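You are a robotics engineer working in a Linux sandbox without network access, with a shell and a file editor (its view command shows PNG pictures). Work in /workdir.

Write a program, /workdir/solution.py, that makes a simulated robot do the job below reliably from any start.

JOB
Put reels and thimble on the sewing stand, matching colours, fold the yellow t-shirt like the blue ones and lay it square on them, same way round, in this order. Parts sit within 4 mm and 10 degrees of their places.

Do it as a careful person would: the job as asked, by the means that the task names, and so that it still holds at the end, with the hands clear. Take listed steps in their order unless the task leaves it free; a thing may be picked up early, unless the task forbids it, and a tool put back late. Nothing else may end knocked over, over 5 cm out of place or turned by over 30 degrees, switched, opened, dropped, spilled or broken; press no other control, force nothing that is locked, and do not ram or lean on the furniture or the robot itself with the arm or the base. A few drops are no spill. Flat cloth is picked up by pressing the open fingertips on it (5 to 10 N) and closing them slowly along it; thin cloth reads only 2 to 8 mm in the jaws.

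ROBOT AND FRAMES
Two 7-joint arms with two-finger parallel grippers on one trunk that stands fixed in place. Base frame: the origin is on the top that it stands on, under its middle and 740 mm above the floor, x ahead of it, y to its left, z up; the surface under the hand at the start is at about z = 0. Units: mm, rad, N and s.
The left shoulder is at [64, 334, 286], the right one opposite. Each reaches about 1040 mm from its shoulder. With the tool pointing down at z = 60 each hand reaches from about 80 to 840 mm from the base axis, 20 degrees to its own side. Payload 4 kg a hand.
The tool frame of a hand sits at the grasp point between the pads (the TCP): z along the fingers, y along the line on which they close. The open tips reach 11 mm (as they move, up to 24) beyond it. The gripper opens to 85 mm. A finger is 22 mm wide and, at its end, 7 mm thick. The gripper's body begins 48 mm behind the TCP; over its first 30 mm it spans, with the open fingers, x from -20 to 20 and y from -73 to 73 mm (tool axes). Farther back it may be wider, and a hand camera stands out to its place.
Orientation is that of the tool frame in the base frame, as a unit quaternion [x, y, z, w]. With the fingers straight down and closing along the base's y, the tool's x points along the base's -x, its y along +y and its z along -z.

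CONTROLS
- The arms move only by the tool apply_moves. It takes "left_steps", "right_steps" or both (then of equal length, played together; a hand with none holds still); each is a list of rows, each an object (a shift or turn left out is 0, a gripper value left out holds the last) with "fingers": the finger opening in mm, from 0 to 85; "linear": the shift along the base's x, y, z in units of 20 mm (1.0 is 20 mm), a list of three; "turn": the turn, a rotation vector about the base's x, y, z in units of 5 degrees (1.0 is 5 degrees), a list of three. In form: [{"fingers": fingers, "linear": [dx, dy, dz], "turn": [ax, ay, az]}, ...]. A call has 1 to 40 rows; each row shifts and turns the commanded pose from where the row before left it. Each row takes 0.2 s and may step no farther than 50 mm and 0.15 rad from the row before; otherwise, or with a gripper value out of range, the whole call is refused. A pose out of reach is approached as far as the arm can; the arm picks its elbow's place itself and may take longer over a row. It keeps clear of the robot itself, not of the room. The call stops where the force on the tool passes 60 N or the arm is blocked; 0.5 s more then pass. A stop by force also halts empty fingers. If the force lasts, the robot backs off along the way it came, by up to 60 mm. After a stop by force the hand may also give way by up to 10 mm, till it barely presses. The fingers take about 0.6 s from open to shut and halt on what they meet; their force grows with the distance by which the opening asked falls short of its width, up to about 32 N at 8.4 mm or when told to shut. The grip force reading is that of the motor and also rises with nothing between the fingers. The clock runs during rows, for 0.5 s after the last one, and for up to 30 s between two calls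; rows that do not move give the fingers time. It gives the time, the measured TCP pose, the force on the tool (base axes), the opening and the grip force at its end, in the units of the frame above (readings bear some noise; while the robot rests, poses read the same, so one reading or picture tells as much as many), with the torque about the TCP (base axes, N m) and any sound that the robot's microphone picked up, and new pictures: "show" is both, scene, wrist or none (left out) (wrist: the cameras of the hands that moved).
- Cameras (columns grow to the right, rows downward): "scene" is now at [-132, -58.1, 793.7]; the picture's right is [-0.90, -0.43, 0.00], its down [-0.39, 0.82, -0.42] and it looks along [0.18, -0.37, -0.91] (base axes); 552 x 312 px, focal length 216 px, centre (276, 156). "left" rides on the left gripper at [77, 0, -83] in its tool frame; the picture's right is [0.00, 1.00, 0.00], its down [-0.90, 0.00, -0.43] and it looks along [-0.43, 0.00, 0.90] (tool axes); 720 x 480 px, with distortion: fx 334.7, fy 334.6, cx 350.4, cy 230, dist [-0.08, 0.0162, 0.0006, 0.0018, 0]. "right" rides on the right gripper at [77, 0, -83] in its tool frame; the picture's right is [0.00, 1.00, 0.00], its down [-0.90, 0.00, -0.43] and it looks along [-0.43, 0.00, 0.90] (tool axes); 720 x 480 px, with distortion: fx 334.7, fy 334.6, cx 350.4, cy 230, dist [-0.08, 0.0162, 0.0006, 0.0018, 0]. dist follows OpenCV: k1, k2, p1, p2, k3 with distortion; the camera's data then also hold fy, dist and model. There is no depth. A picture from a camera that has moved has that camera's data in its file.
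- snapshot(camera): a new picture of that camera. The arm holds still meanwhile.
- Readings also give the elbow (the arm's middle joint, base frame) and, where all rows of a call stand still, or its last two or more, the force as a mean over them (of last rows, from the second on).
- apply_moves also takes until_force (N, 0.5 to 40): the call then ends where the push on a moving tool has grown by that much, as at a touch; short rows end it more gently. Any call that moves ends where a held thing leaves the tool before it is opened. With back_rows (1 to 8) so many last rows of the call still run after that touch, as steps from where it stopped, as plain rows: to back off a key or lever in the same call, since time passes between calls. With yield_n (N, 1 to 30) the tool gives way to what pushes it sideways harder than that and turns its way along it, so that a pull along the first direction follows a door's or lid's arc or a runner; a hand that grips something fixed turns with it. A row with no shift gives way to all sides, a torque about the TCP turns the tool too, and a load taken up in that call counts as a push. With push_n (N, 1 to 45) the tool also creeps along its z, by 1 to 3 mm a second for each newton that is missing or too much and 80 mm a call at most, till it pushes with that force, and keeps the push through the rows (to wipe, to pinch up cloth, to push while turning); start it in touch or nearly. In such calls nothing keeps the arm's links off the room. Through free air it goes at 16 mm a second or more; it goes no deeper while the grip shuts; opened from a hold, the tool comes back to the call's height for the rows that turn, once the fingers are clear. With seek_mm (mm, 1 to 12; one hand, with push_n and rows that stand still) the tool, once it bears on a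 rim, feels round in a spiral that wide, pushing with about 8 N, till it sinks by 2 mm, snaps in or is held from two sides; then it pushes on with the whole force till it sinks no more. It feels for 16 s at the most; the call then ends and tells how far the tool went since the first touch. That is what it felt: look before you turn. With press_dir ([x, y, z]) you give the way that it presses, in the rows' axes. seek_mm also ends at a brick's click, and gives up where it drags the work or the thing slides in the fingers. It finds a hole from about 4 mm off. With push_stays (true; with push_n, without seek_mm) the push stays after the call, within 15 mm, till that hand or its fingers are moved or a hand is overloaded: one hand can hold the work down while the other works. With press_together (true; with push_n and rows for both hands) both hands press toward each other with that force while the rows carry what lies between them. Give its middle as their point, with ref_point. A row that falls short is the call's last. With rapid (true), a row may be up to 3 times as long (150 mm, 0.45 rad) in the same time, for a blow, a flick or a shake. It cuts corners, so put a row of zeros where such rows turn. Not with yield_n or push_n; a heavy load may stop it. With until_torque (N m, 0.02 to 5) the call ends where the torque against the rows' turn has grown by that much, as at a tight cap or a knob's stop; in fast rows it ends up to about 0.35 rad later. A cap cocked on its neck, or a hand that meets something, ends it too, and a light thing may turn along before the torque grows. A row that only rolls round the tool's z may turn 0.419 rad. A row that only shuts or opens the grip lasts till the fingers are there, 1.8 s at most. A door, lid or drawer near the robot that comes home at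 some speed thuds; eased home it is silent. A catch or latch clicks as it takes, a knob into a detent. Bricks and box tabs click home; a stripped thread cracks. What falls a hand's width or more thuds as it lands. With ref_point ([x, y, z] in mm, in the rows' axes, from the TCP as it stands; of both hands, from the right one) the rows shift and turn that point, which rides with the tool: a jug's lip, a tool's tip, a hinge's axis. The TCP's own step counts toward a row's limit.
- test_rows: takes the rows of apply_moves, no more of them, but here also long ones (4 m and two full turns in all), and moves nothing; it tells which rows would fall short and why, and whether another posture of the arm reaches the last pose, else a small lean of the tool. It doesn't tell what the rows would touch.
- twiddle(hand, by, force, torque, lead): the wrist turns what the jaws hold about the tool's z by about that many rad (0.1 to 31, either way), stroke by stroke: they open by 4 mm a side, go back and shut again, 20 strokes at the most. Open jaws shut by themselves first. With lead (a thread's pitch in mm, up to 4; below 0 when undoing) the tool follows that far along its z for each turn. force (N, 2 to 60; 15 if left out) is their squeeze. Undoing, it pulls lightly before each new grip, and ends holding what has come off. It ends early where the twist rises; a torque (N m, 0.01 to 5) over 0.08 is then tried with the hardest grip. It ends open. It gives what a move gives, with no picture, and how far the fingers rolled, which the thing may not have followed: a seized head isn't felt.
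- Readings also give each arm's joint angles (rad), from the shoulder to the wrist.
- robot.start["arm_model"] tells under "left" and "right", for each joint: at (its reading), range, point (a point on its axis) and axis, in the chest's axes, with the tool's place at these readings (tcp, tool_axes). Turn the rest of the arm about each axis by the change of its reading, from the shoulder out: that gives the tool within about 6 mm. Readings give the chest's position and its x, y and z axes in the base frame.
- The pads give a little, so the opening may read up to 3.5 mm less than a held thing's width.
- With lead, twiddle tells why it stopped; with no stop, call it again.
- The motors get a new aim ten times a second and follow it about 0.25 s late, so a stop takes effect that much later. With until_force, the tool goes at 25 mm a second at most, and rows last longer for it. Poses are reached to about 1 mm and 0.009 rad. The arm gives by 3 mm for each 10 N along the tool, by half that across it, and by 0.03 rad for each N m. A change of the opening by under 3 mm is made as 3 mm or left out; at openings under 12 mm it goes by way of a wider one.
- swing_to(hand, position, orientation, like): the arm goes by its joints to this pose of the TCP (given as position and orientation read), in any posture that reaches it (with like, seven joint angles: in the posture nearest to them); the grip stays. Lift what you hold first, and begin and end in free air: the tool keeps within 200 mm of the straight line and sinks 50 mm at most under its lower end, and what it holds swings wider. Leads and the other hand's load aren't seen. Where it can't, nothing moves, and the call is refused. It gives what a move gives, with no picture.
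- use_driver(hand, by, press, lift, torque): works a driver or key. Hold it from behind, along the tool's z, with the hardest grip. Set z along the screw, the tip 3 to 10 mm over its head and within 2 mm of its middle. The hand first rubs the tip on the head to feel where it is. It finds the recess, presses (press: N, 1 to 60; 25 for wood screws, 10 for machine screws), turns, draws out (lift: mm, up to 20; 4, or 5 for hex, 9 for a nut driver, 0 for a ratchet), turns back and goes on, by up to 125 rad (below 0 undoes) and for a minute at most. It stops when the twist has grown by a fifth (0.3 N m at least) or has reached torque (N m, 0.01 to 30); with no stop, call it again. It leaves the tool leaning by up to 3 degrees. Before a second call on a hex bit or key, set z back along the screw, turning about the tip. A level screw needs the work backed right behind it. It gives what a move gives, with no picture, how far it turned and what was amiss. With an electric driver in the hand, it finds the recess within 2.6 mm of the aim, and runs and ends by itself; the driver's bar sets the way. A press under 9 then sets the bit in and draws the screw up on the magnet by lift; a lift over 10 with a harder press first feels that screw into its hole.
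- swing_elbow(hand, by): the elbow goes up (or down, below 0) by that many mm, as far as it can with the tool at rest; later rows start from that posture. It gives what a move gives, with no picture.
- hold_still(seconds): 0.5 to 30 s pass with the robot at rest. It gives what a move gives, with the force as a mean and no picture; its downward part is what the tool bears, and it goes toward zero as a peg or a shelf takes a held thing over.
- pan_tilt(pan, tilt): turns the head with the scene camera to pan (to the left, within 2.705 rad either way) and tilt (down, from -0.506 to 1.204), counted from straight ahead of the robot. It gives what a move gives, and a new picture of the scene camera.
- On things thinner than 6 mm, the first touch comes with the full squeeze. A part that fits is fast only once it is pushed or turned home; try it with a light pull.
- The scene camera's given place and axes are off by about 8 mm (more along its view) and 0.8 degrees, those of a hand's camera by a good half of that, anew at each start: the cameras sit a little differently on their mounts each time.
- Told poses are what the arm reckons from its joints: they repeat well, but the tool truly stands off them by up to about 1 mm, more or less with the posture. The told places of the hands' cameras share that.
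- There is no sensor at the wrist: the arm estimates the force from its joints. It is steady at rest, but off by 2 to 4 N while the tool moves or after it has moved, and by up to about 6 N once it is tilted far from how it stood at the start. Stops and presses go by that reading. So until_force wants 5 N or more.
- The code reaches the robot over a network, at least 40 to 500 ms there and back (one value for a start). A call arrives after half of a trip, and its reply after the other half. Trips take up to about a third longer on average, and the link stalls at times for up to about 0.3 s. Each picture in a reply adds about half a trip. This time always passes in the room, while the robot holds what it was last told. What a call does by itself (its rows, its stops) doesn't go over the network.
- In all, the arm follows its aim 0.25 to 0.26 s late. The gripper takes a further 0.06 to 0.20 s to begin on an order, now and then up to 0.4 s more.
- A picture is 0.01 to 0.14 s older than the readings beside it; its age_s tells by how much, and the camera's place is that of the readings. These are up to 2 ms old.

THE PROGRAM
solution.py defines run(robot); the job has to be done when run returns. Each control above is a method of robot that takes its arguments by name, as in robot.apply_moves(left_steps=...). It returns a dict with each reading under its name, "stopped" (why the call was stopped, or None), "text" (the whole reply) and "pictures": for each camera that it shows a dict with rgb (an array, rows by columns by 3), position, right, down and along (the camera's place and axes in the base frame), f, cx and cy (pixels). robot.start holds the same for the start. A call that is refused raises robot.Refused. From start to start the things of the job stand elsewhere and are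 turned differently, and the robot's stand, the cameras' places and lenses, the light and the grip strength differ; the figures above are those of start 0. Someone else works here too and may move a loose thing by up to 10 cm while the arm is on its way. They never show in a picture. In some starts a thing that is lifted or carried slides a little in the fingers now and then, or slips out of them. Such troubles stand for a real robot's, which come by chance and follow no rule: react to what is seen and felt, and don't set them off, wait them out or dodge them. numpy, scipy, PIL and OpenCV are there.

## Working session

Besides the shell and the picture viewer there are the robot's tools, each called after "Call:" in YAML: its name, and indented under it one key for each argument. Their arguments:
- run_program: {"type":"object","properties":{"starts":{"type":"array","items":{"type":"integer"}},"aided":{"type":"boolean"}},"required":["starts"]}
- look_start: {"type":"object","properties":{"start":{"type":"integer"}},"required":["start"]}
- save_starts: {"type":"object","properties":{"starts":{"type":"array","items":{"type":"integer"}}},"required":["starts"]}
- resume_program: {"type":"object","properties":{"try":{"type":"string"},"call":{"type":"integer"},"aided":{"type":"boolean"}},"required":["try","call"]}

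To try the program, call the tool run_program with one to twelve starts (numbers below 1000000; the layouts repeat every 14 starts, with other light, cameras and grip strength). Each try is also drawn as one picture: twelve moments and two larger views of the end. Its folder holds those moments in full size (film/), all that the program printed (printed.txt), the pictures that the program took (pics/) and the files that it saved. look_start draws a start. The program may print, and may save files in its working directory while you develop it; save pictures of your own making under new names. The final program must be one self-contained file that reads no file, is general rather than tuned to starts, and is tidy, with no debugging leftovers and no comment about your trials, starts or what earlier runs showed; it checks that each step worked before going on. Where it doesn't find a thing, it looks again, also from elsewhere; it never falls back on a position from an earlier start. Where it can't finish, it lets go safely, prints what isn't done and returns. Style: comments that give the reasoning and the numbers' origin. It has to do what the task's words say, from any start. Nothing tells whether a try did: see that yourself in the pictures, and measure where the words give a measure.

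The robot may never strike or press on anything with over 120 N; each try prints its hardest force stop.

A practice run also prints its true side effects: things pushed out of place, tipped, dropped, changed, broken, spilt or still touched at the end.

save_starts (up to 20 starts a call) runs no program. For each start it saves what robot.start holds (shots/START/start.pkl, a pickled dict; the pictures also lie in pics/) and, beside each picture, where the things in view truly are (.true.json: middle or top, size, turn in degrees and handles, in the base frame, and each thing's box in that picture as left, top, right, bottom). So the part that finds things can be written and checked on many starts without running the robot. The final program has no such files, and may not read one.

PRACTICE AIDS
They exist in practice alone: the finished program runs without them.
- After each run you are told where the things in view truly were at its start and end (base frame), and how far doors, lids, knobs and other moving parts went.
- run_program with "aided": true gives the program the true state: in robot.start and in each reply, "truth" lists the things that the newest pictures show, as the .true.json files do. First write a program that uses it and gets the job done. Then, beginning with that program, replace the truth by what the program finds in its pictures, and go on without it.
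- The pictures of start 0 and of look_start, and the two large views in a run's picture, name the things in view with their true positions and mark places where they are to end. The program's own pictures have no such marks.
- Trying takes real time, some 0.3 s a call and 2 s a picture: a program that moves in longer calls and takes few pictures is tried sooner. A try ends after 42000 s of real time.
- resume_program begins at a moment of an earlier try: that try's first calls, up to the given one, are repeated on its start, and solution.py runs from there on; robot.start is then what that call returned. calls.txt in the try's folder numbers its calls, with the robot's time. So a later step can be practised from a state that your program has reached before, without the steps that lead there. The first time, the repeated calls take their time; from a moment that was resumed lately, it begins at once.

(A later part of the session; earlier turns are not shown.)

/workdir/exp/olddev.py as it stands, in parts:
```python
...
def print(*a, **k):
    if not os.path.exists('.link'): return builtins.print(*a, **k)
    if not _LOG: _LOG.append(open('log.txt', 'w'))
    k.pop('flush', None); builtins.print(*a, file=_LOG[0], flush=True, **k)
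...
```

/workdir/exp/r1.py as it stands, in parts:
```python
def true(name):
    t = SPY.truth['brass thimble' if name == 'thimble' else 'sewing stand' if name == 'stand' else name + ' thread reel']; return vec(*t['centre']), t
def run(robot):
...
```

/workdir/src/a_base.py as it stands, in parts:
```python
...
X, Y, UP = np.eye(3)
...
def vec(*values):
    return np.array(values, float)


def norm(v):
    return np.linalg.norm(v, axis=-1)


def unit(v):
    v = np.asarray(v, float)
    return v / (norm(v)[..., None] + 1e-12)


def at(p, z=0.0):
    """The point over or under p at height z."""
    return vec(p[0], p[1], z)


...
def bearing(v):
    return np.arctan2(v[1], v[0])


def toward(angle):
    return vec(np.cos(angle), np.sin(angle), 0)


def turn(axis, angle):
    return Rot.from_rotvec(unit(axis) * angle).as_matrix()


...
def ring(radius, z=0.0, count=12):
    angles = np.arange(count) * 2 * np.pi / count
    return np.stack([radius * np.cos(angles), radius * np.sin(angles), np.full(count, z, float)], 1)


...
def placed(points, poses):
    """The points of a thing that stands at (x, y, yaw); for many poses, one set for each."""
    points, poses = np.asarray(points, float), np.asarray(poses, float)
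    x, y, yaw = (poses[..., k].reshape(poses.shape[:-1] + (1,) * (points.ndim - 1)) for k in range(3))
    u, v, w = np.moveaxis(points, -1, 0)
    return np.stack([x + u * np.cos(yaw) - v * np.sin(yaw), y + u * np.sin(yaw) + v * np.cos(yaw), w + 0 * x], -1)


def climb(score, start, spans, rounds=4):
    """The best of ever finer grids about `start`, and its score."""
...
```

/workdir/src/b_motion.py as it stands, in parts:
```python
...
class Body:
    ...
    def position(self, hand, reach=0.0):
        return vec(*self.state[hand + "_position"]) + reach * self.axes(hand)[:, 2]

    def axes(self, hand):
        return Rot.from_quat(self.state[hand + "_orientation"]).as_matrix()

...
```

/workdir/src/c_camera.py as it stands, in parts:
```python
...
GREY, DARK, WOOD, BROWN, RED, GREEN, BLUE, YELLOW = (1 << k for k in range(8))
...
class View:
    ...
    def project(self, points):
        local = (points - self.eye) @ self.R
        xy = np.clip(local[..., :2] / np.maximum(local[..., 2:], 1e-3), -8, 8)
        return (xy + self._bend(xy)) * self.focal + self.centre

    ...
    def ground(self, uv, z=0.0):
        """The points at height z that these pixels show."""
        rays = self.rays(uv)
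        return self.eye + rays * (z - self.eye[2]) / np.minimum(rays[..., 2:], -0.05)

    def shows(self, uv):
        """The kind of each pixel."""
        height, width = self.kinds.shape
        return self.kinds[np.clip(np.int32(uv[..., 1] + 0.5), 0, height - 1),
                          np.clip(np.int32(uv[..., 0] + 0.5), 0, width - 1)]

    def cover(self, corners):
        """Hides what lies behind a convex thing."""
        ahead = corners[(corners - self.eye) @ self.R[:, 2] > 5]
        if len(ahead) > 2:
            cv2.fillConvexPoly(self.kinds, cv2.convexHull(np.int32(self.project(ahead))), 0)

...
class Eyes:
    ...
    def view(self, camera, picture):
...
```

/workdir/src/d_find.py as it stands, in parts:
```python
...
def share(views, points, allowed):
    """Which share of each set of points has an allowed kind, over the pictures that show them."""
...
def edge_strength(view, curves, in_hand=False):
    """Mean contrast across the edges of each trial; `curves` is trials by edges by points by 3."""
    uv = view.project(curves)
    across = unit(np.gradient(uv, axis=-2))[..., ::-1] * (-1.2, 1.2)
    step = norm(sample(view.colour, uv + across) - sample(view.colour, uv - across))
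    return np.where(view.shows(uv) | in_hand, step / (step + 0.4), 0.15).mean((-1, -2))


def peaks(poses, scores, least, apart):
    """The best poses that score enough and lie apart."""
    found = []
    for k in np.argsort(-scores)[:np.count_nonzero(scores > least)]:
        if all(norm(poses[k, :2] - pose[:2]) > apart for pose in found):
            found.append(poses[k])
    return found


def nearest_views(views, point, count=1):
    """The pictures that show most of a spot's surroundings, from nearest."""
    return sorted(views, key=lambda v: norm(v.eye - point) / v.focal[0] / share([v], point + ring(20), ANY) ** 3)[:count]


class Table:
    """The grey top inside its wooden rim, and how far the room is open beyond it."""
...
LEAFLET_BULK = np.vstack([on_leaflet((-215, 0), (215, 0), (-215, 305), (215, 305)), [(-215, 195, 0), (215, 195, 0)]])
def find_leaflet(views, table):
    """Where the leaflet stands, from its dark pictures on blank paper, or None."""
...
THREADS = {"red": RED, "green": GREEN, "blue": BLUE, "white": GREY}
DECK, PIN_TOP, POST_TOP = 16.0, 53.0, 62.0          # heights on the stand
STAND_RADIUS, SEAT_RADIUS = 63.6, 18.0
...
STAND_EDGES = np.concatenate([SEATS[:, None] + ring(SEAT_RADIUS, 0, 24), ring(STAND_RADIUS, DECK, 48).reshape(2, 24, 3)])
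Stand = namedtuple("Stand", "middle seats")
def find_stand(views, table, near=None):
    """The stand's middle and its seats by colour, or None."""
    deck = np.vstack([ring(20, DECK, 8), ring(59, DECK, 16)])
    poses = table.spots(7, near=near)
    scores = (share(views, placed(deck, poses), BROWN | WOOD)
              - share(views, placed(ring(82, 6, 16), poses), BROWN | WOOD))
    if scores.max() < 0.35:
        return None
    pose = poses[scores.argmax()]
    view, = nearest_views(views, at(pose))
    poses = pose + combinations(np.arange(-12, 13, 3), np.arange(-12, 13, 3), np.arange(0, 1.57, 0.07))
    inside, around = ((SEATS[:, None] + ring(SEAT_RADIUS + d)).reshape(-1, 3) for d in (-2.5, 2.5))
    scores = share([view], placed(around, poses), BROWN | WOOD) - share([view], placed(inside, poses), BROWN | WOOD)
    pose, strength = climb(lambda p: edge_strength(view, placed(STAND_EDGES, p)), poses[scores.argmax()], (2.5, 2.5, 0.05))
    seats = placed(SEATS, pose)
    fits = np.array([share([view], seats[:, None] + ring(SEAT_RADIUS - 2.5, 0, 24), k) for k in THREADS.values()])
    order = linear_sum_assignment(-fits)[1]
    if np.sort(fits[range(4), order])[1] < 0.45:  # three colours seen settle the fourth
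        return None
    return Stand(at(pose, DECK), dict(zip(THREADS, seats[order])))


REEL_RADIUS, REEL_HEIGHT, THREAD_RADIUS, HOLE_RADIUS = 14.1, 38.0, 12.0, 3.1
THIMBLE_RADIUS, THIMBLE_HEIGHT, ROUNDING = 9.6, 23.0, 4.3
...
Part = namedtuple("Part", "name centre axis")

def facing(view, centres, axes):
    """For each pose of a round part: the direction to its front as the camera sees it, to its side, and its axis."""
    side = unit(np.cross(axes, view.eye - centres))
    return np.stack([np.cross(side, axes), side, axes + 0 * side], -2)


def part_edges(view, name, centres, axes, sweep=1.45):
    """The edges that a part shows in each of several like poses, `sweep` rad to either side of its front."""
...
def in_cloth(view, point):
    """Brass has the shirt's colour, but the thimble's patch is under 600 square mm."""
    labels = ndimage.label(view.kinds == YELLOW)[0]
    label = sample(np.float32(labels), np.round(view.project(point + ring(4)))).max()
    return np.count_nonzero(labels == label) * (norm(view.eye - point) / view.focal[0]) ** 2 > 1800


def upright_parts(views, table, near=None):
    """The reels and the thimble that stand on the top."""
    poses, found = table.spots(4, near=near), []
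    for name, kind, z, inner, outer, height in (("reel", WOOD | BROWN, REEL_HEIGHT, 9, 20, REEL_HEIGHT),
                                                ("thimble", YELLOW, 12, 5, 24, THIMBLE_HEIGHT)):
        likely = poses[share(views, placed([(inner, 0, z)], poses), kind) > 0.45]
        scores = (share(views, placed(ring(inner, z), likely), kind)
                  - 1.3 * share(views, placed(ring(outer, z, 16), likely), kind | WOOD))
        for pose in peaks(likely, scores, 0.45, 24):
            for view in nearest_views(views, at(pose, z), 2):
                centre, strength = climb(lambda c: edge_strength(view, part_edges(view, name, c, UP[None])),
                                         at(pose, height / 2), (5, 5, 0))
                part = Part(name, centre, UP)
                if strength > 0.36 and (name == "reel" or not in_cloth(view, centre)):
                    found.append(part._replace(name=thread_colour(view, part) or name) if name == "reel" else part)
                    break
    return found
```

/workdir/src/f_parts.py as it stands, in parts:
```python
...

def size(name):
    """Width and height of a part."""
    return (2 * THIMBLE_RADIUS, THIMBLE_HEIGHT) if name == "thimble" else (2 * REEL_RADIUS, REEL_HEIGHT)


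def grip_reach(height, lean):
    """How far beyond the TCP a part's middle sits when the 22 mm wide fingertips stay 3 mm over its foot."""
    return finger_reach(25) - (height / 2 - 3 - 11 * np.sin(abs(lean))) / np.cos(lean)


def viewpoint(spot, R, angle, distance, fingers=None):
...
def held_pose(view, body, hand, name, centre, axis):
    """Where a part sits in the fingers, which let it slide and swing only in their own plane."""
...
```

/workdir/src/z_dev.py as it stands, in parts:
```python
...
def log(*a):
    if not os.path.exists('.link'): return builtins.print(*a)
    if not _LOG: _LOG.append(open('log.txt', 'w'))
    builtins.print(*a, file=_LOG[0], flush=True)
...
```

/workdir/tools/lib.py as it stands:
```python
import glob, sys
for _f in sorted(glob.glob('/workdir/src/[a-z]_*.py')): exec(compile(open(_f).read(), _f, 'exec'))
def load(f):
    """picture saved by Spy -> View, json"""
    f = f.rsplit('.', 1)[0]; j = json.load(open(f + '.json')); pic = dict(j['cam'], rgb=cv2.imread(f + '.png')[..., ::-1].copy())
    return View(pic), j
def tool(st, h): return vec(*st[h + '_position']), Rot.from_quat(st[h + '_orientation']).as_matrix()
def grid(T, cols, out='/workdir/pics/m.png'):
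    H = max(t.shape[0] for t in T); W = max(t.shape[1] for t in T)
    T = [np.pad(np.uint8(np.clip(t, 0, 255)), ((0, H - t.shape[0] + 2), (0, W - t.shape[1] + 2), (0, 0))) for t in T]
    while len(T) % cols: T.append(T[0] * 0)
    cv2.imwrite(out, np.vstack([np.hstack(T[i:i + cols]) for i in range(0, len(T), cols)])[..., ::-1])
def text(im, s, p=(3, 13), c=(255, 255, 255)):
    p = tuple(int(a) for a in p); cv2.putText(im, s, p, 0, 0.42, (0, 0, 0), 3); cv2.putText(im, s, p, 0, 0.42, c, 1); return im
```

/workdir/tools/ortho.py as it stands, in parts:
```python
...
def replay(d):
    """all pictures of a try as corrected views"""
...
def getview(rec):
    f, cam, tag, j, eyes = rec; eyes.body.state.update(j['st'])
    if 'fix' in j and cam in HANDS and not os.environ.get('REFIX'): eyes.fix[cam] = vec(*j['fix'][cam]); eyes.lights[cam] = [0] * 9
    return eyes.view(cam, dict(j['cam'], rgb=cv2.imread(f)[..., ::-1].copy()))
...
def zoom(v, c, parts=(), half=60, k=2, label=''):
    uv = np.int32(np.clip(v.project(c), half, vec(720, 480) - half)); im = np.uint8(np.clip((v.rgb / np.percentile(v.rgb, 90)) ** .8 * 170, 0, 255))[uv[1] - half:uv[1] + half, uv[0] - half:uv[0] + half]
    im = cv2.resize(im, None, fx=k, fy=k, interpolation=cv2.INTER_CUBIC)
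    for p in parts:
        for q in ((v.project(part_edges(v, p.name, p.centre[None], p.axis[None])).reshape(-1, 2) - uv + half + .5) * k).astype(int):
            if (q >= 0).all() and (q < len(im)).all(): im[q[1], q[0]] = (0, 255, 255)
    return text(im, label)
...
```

View /workdir/pics/m.png

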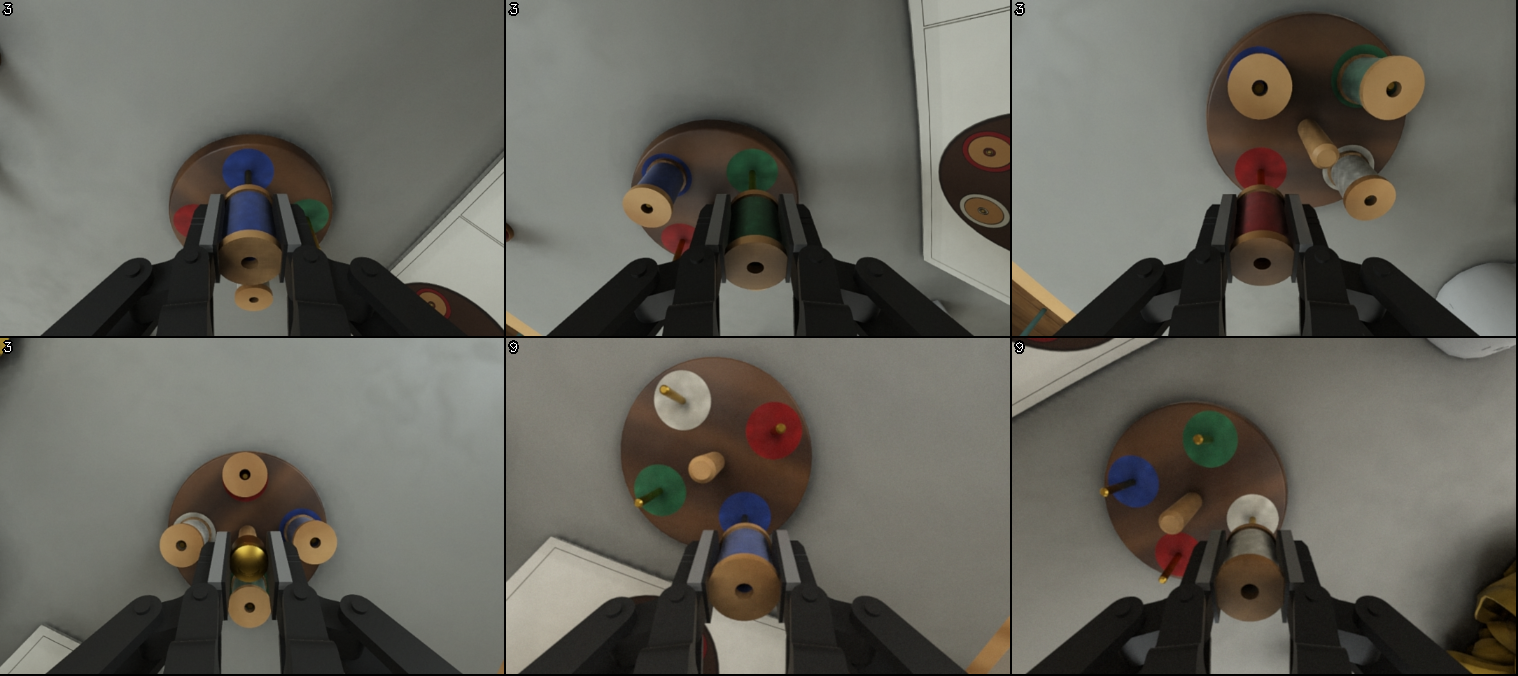

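```bash
cd /workdir && cat > /tmp/o2.py <<'E'
__name__='x'; exec(open('/workdir/tools/ortho.py').read())
os.environ['REFIX']='1'
for s in (0,3,5,7,9,10,16):
    R=replay(f'/workdir/runs/012_start{s}'); sw=[getview(r) for r in R if r[2] in('explore','survey')]; table=Table(sw)
    for r in R:
        if r[2]=='part': getview(r)
        if r[2]=='over':
            v=getview(r); h=r[1]; b=r[4].body; T=r[3]['truth']; tcp=b.position(h); A=b.axes(h)
            nm,t=min(((k,t) for k,t in T.items() if 'reel' in k or 'thimble' in k),key=lambda kt:norm(vec(*kt[1]['centre'])-tcp))
            c=vec(*t['centre'])
            if norm(c-tcp)>45: continue
            name='thimble' if 'thimble' in nm else nm.split()[0]; lean=np.arccos(-A[2,2]); w,ht=size(name)
            nominal=b.position(h,grip_reach(ht,lean))
            import io,contextlib
            with contextlib.redirect_stdout(io.StringIO()) as o: held=held_pose(v,b,h,name,nominal,UP)
            v.cover(np.vstack([held.centre+ring(w/2+1,z) for z in(-ht/2,ht/2+25)]))
            S=T['sewing stand']; st=find_stand([v],table,vec(*S['centre']))
            ang={'green':45,'blue':135,'red':225,'white':315}
            goal=at(S['centre'])+(43*toward(np.radians(S['yaw']+ang[name])) if name in ang else 0)
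            F=np.stack([unit(at(A[:,0])),unit(at(A[:,1])),UP],1)
            e=st and at((st.seats[name] if name in ang else st.middle)-goal)@F
            eh=(held.centre-c)@F
            e2=None
            if name in ang:
                disc=ring(SEAT_RADIUS,DECK,48).reshape(2,24,3)
                p,val=climb(lambda p: edge_strength(v,placed(disc,p)),goal+(1,1,0),(3,3,0)); e2=(p-goal)@F
            print(s,name,round(lean,1),'true-nominal',(c-nominal)@F,'held err',eh,'tilt',t['tilt'],round(np.degrees(np.arccos(held.axis[2]))),'seat err',e,e2, o.getvalue().split()[-1])
E
python3 /tmp/o2.py
```

```text
0 white 0.0 true-nominal [-3.4  0.4  2.7] held err [-0.1 -0.4 -0. ] tilt 1 1 seat err [-0.1  0.1  0. ] [-0.2  0.   0. ] 0.53
0 blue 0.0 true-nominal [-3.5  0.4  0.2] held err [ 1.1 -0.4  0. ] tilt 0 0 seat err None [-0.6 -0.3  0. ] 0.57
0 green 0.0 true-nominal [-1.4  0.2 -0.7] held err [ 0.9 -0.2  0.4] tilt 1 1 seat err [0.1 0.1 0. ] [-0.1  0.2  0. ] 0.54
0 red 0.6 true-nominal [ 1.2 -0.9 -2. ] held err [-13.9   1.2  -0.2] tilt 55 7 seat err [-0.2  1.6  0. ] [-0.2  1.7  0. ] 0.37
0 red 0.4 true-nominal [ 2.3  0.1 -0.7] held err [ 0.1 -0.1 -0.3] tilt 0 0 seat err [-0.3 -0.3  0. ] [-0.4 -0.6  0. ] 0.56
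0 red 0.4 true-nominal [ 5.6  0.7 -0.7] held err [ 1.  -0.7 -0.3] tilt 0 1 seat err [-0.  -0.4  0. ] [ 0.1 -1.1  0. ] 0.53
3 white 0.2 true-nominal [-0.2  0.1  0.1] held err [ 0.2 -0.1  1. ] tilt 0 0 seat err [0.3 0.4 0. ] [0.5 0.5 0. ] 0.47
3 blue 0.0 true-nominal [-1.3 -0.4 -0.8] held err [0.7 0.4 0.9] tilt 0 0 seat err [1.  0.1 0. ] [0.1 0.3 0. ] 0.51
3 green 0.0 true-nominal [-4.2  0.1 -0.1] held err [ 0.8 -0.1  0.6] tilt 1 2 seat err [ 0.6 -0.3  0. ] [ 0.5 -0.2  0. ] 0.55
3 red 0.0 true-nominal [-0.7  0.1  0. ] held err [-0.2 -0.1  0.5] tilt 0 0 seat err [-0.1 -0.1  0. ] [-0.5  0.   0. ] 0.54
3 thimble 0.4 true-nominal [-2.8 -0.3  0.6] held err [-2.5  0.3  0.9] tilt 0 17 seat err None None 0.63
5 red 0.2 true-nominal [-1.   0.1  0.4] held err [ 2.1 -0.1  0.1] tilt 0 0 seat err None [1.3 0.  0. ] 0.52
5 blue 0.0 true-nominal [-2.7 -0.4 -0.3] held err [ 0.3  0.4 -0.7] tilt 1 0 seat err [-0.3 -0.4  0. ] [ 0.  -0.3  0. ] 0.56
5 white 0.2 true-nominal [-4.8 -1.   0.2] held err [ 0.4  1.  -1.7] tilt 1 1 seat err [0.6 1.1 0. ] [0.3 1.2 0. ] 0.49
5 thimble 0.0 true-nominal [ 0.5 -0.5 -0.1] held err [ 0.4  0.4 -1.6] tilt 1 4 seat err [-0.2  0.5  0. ] None 0.52
7 blue 0.0 true-nominal [-2.5  0.1 -0.9] held err [ 0.7 -0.   0.6] tilt 1 0 seat err [ 0.7 -0.5  0. ] [ 0.2 -0.6  0. ] 0.56
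7 green 0.2 true-nominal [-1.6 -0.2 -0.4] held err [0.1 0.2 1.1] tilt 1 1 seat err [-0.  -0.1  0. ] [-0.3 -0.2  0. ] 0.52
7 red 0.2 true-nominal [-1.9 -0.2  0.2] held err [0.3 0.2 0.4] tilt 1 1 seat err None [-0.7 -1.   0. ] 0.48
7 white 0.0 true-nominal [-1.3 -0.2 -0.1] held err [ 0.5  0.2 -0.1] tilt 1 0 seat err [ 0.6 -0.5  0. ] [ 0.3 -0.5  0. ] 0.52
9 blue 0.2 true-nominal [-1.3  0.3  0.2] held err [ 0.2 -0.3  0.8] tilt 0 0 seat err [0.1 0.3 0. ] [0.  0.4 0. ] 0.47
9 white 0.2 true-nominal [-0.5  0.2 -0. ] held err [-1.  -0.2  1.7] tilt 0 0 seat err [-0.9 -1.   0. ] [-0.8 -0.6  0. ] 0.47
9 red 0.0 true-nominal [-0.8 -0.1  0.5] held err [0.3 0.1 0.8] tilt 0 0 seat err [-0.1 -0.4  0. ] [-0.6 -0.5  0. ] 0.49
9 green 0.2 true-nominal [ 0.2  0.1 -0.3] held err [ 0.2 -0.2  1.7] tilt 1 0 seat err [-0.6 -0.5  0. ] [-0.8 -0.9  0. ] 0.47
9 thimble 0.2 true-nominal [ 1.7  0.6 -1.2] held err [ 1.3 -0.6  5.1] tilt 0 6 seat err [-0.7 -1.1  0. ] None 0.48
10 blue 0.3 true-nominal [-0.3  0.8  0.3] held err [-2.5 -0.6 -2. ] tilt 26 20 seat err [-1.7 -0.7  0. ] [-1.9 -0.8  0. ] 0.32
10 blue 0.2 true-nominal [-0.6 -0.4 -0.7] held err [0.5 0.4 0.2] tilt 0 0 seat err [0.  0.2 0. ] [0.  0.2 0. ] 0.53
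10 green 0.0 true-nominal [ 0.7  0.1 -1.4] held err [-0.9 -0.1  0.3] tilt 0 0 seat err [-0.6  0.4  0. ] [-0.5  0.6  0. ] 0.51
10 white 0.0 true-nominal [-0.1 -1.3  0.8] held err [-0.7  1.3 -0.9] tilt 0 1 seat err [-0.6  1.6  0. ] [-0.5  1.5  0. ] 0.5
10 red 0.2 true-nominal [-1.4  0.5  0.5] held err [ 0.3 -0.5 -0.6] tilt 1 0 seat err [ 0.3 -0.8  0. ] [ 0.2 -0.8  0. ] 0.49
10 thimble 0.2 true-nominal [ 1.2 -0.8 -0.8] held err [-2.9  0.7 -0.8] tilt 0 21 seat err [-0.1  1.9  0. ] None 0.51
16 green 0.3 true-nominal [ -5.9  -4.7 -20. ] held err [ 5.   5.5 24.2] tilt 31 24 seat err [0.5 0.9 0. ] [0.5 0.9 0. ] 0.31
16 green 0.2 true-nominal [  5.9   1.1 -11.9] held err [ 1.2 -1.1  0.2] tilt 16 12 seat err [ 0.5 -0.6  0. ] [ 0.8 -0.7  0. ] 0.55
16 red 0.0 true-nominal [-3.  -0.1  1. ] held err [0.3 0.1 0.6] tilt 1 0 seat err None [-0.5  0.5  0. ] 0.5
```

```bash
cd /workdir && python3 - <<'E'
import re
s=open('src/d_find.py').read()
s=s.replace('''    pose, strength = climb(lambda p: edge_strength(view, placed(STAND_EDGES, p)), poses[scores.argmax()], (2.5, 2.5, 0.05))
''','''    pose = climb(lambda p: edge_strength(view, placed(STAND_EDGES, p)), poses[scores.argmax()], (2.5, 2.5, 0.05))[0]
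''')
s=s.replace('''REEL_RADIUS, REEL_HEIGHT, THREAD''','''def stand_again(view, stand):
    """The stand as a close picture shows it, partly hidden by the hand, or None if it has left its place."""
    seats = np.array(list(stand.seats.values())) - at(stand.middle)
    edges = placed(STAND_EDGES, (0, 0, bearing(seats[0])))
    pose = climb(lambda p: edge_strength(view, placed(edges, p)), at(stand.middle), (3, 3, 0.03))[0]
    inside, around = (view.shows(view.project(placed(ring(STAND_RADIUS + d, z, 48), pose)))
                      for d, z in ((-1.5, DECK), (10, DECK / 2)))
    rim = [np.count_nonzero(kind & (BROWN | WOOD)) / (np.count_nonzero(kind) + 1) for kind in (inside, around)]
    if rim[0] - rim[1] < 0.4:
        return None
    return Stand(at(pose, DECK), dict(zip(stand.seats, placed(seats, pose))))


REEL_RADIUS, REEL_HEIGHT, THREAD''',1)
s=s.replace('''def facing(view''','''def size(name):
    """Width and height of a part."""
    return (2 * THIMBLE_RADIUS, THIMBLE_HEIGHT) if name == "thimble" else (2 * REEL_RADIUS, REEL_HEIGHT)


def extent(part, direction):
    return size(part.name)[int(abs(part.axis @ direction) > 0.7)]


def facing(view''',1)
s=s.replace('''                centre, strength = climb(lambda c: edge_strength(view, part_edges(view, name, c, UP[None])),
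                                         at(pose, height / 2), (5, 5, 0))
                part = Part(name, centre, UP)
                if strength > 0.36 and (name == "reel" or not in_cloth(view, centre)):
''','''                part = part_again(view, Part(name, at(pose, height / 2), UP))
                if part and (name == "reel" or not in_cloth(view, part.centre)):
''')
s=s.replace('''def upright_parts(''','''def part_again(view, part):
    """The part where a picture shows it, within some 8 mm of where it was, or None."""
    centre, strength = climb(lambda c: edge_strength(view, part_edges(view, part.name, c, part.axis[None])),
                             part.centre, (5, 5, 0))
    return part._replace(centre=centre) if strength > CLEAR_EDGES else None


def upright_parts(''',1)
s=s.replace('''def peaks(''','''CLEAR_EDGES = 0.36  # between a part that is there (0.45 and more) and chance edges (0.3 at most)


def peaks(''',1)
s+='''

def part_colours(view, name, centres, axis):
    """How well the colours at and around each of these places fit a part with this axis."""
    width, height = size(name)
    look = np.mean(unit(view.eye - centres) @ axis)
    front = np.array([toward(a) for a in (-0.9, -0.3, 0.3, 0.9)])

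    def found(points, kind):
        return share([view], centres[:, None] + np.vstack(points) @ facing(view, centres, np.sign(look) * axis), kind)

    beside = [(0, side * (width / 2 + 5), z * height) for side in (1, -1) for z in (-0.45, 0, 0.45)]
    if name == "thimble":
        return found([6 * front + z * UP for z in (-8, 0, 8)], YELLOW) * (1 - found(beside, YELLOW))
    flanges = [13 * front + z * UP for z in (-17.5, 17.5)][int(abs(look) > 0.9):] + [ring(9, height / 2, 8)]
    thread = found([THREAD_RADIUS * front + z * UP for z in (-10, -3, 4)], THREADS[name] | DARK * (name == "white"))
    return found(flanges, WOOD | BROWN) * (thread if abs(look) < 0.9 else 0.6) * (1 - found(beside, WOOD))


def likely_poses(views, table, name, near=None, floors=(0,)):
    """Poses (x, y, z, yaw, pitch), lying or upright on a floor of these heights, where the colours suggest a part."""
    width, height = size(name)
    trials, scores = [np.zeros((0, 5))], [np.zeros(0)]
    for floor in floors:
        spots = table.spots(3.5, near=near, radius=250) + (floor + width / 2) * UP
        hint = share(views, spots[:, None] + ring(0.4 * height, 0, 20), YELLOW if name == "thimble" else WOOD | BROWN)
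        spots = spots[(hint > 0.03) & (np.abs(hint - 0.4) > 1e-6)]
        # The template depends on the direction of view, so it is made anew for each square of 100 mm.
        squares = np.unique(spots // 100, axis=0, return_inverse=True)[1].ravel()
        for centres in (spots[squares == k] for k in np.unique(squares)):
            best = nearest_views(views, centres.mean(0), 1 if near is None else 2)
            for yaw, pitch in [(0, np.pi / 2)] + [(yaw, 0) for yaw in np.arange(12) * np.pi / 12]:
                middles = centres + (pitch > 0) * (height - width) / 2 * UP
                trials.append(np.column_stack([middles, np.tile((yaw, pitch), (len(middles), 1))]))
                scores.append(np.mean([part_colours(v, name, middles, pointing(yaw, pitch)) for v in best], 0))
    return np.vstack(trials), np.hstack(scores)


def stray_part(views, table, name, near):
    """A part in any pose on the top, the stand or the shirts, from close pictures of two sides; or None."""
    def edges(poses):
        axes = pointing(poses[:, 3], poses[:, 4])
        return np.mean([edge_strength(v, part_edges(v, name, poses[:, :3], axes)) for v in views], 0)

    poses, scores = likely_poses(views, table, name, near, (0, DECK, 29, 42))
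    fits = []
    for peak in peaks(poses, scores, 0.3, 20)[:5]:
        about = np.flatnonzero(norm(poses[:, :3] - peak[:3]) < 10)
        about = about[np.argsort(-scores[about])]
        for k in np.sort(np.unique(poses[about, 3:], axis=0, return_index=True)[1]):
            if scores[about[k]] > 0.6 * scores[about[0]]:
                lying = poses[about[k], 4] == 0
                fits.append(climb(edges, poses[about[k]], (3, 3, 2, 0.13 * lying, 0)))
    pose, strength = max(fits, key=lambda fit: fit[1], default=(None, 0))
    log('   STRAY', name, len(fits), pose, round(strength, 2))
    return Part(name, pose[:3], pointing(*pose[3:])) if strength > CLEAR_EDGES else None
'''
open('src/d_find.py','w').write(s)
s=open('src/a_base.py').read()
s=s.replace('''def turn(axis''','''def pointing(yaw, pitch):
    return np.stack([np.cos(yaw) * np.cos(pitch), np.sin(yaw) * np.cos(pitch), np.sin(pitch)], -1)


def turn(axis''',1)
open('src/a_base.py','w').write(s)
E
cat > /tmp/o3.py <<'E'
__name__='x'; exec(open('/workdir/tools/ortho.py').read())
os.environ['REFIX']='1'; Z=[]
for s in (16,36):
    R=replay(f'/workdir/runs/012_start{s}'); sw=[getview(r) for r in R if r[2] in('explore','survey')]; table=Table(sw)
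    lf=find_leaflet(sw,table); R[0][4].leaflet=placed(LEAFLET_BULK,lf)
    D=[r for r in R if r[2]=='drop']
    for a,b in zip(D,D[1:]):
        if b[3]['call']-a[3]['call']>2: continue
        V=[getview(a),getview(b)]; g=V[1].ground(vec(350,230))
        nm,t=min(((k,t) for k,t in b[3]['truth'].items() if 'reel' in k or 'thimble' in k),key=lambda kt:norm(vec(*kt[1]['centre'])-g))
        name='thimble' if 'thimble' in nm else nm.split()[0]; t0=time.time()
        p=stray_part(V,table,name,g); print(s,name,t['centre'],t['yaw'],t['tilt'],p and p.centre-t['centre'],round(time.time()-t0,1))
        Z+=[zoom(v,vec(*t['centre']),[p] if p else [],label=name) for v in V]
grid(Z,6)
E
python3 /tmp/o3.py
```

```text
   STRAY white 21 [ 377.7 -445.6   13.6    2.5    0. ] 0.4
16 white [377.0, -445.0, 13.0] 52.0 90 [ 0.7 -0.6  0.6] 6.6
   STRAY blue 7 [ 254.3 -412.7   22.5    0.     1.6] 0.5
16 blue [274.0, -430.0, 13.0] 130.0 90 [-19.7  17.3   9.5] 3.8
   STRAY thimble 65 [ 195.6 -543.5    6.3   -0.2    0. ] 0.56
16 thimble [198.0, -545.0, 10.0] 80.0 88 [-2.4  1.5 -3.7] 5.1
   STRAY blue 4 [ 246.2 -528.2   13.1    1.5    0. ] 0.44
36 blue [246.0, -528.0, 13.0] 176.0 90 [ 0.2 -0.2  0.1] 3.7
   STRAY white 27 [ 284.1 -697.4   13.4    1.6    0. ] 0.44
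36 white [284.0, -697.0, 13.0] 1.0 90 [ 0.1 -0.4  0.4] 7.6
   STRAY green 5 [ 188.9 -757.3   12.1    2.4    0. ] 0.41
36 green [189.0, -758.0, 13.0] -131.0 90 [-0.1  0.7 -0.9] 5.2
   STRAY red 19 [ 385.4 -612.2   14.9    2.7    0. ] 0.41
36 red [385.0, -612.0, 13.0] 68.0 90 [ 0.4 -0.2  1.9] 6.7
   STRAY thimble 63 [ 266.4 -418.8    6.9    2.4    0. ] 0.56
36 thimble [270.0, -421.0, 10.0] -136.0 88 [-3.6  2.2 -3.1] 5.9
```

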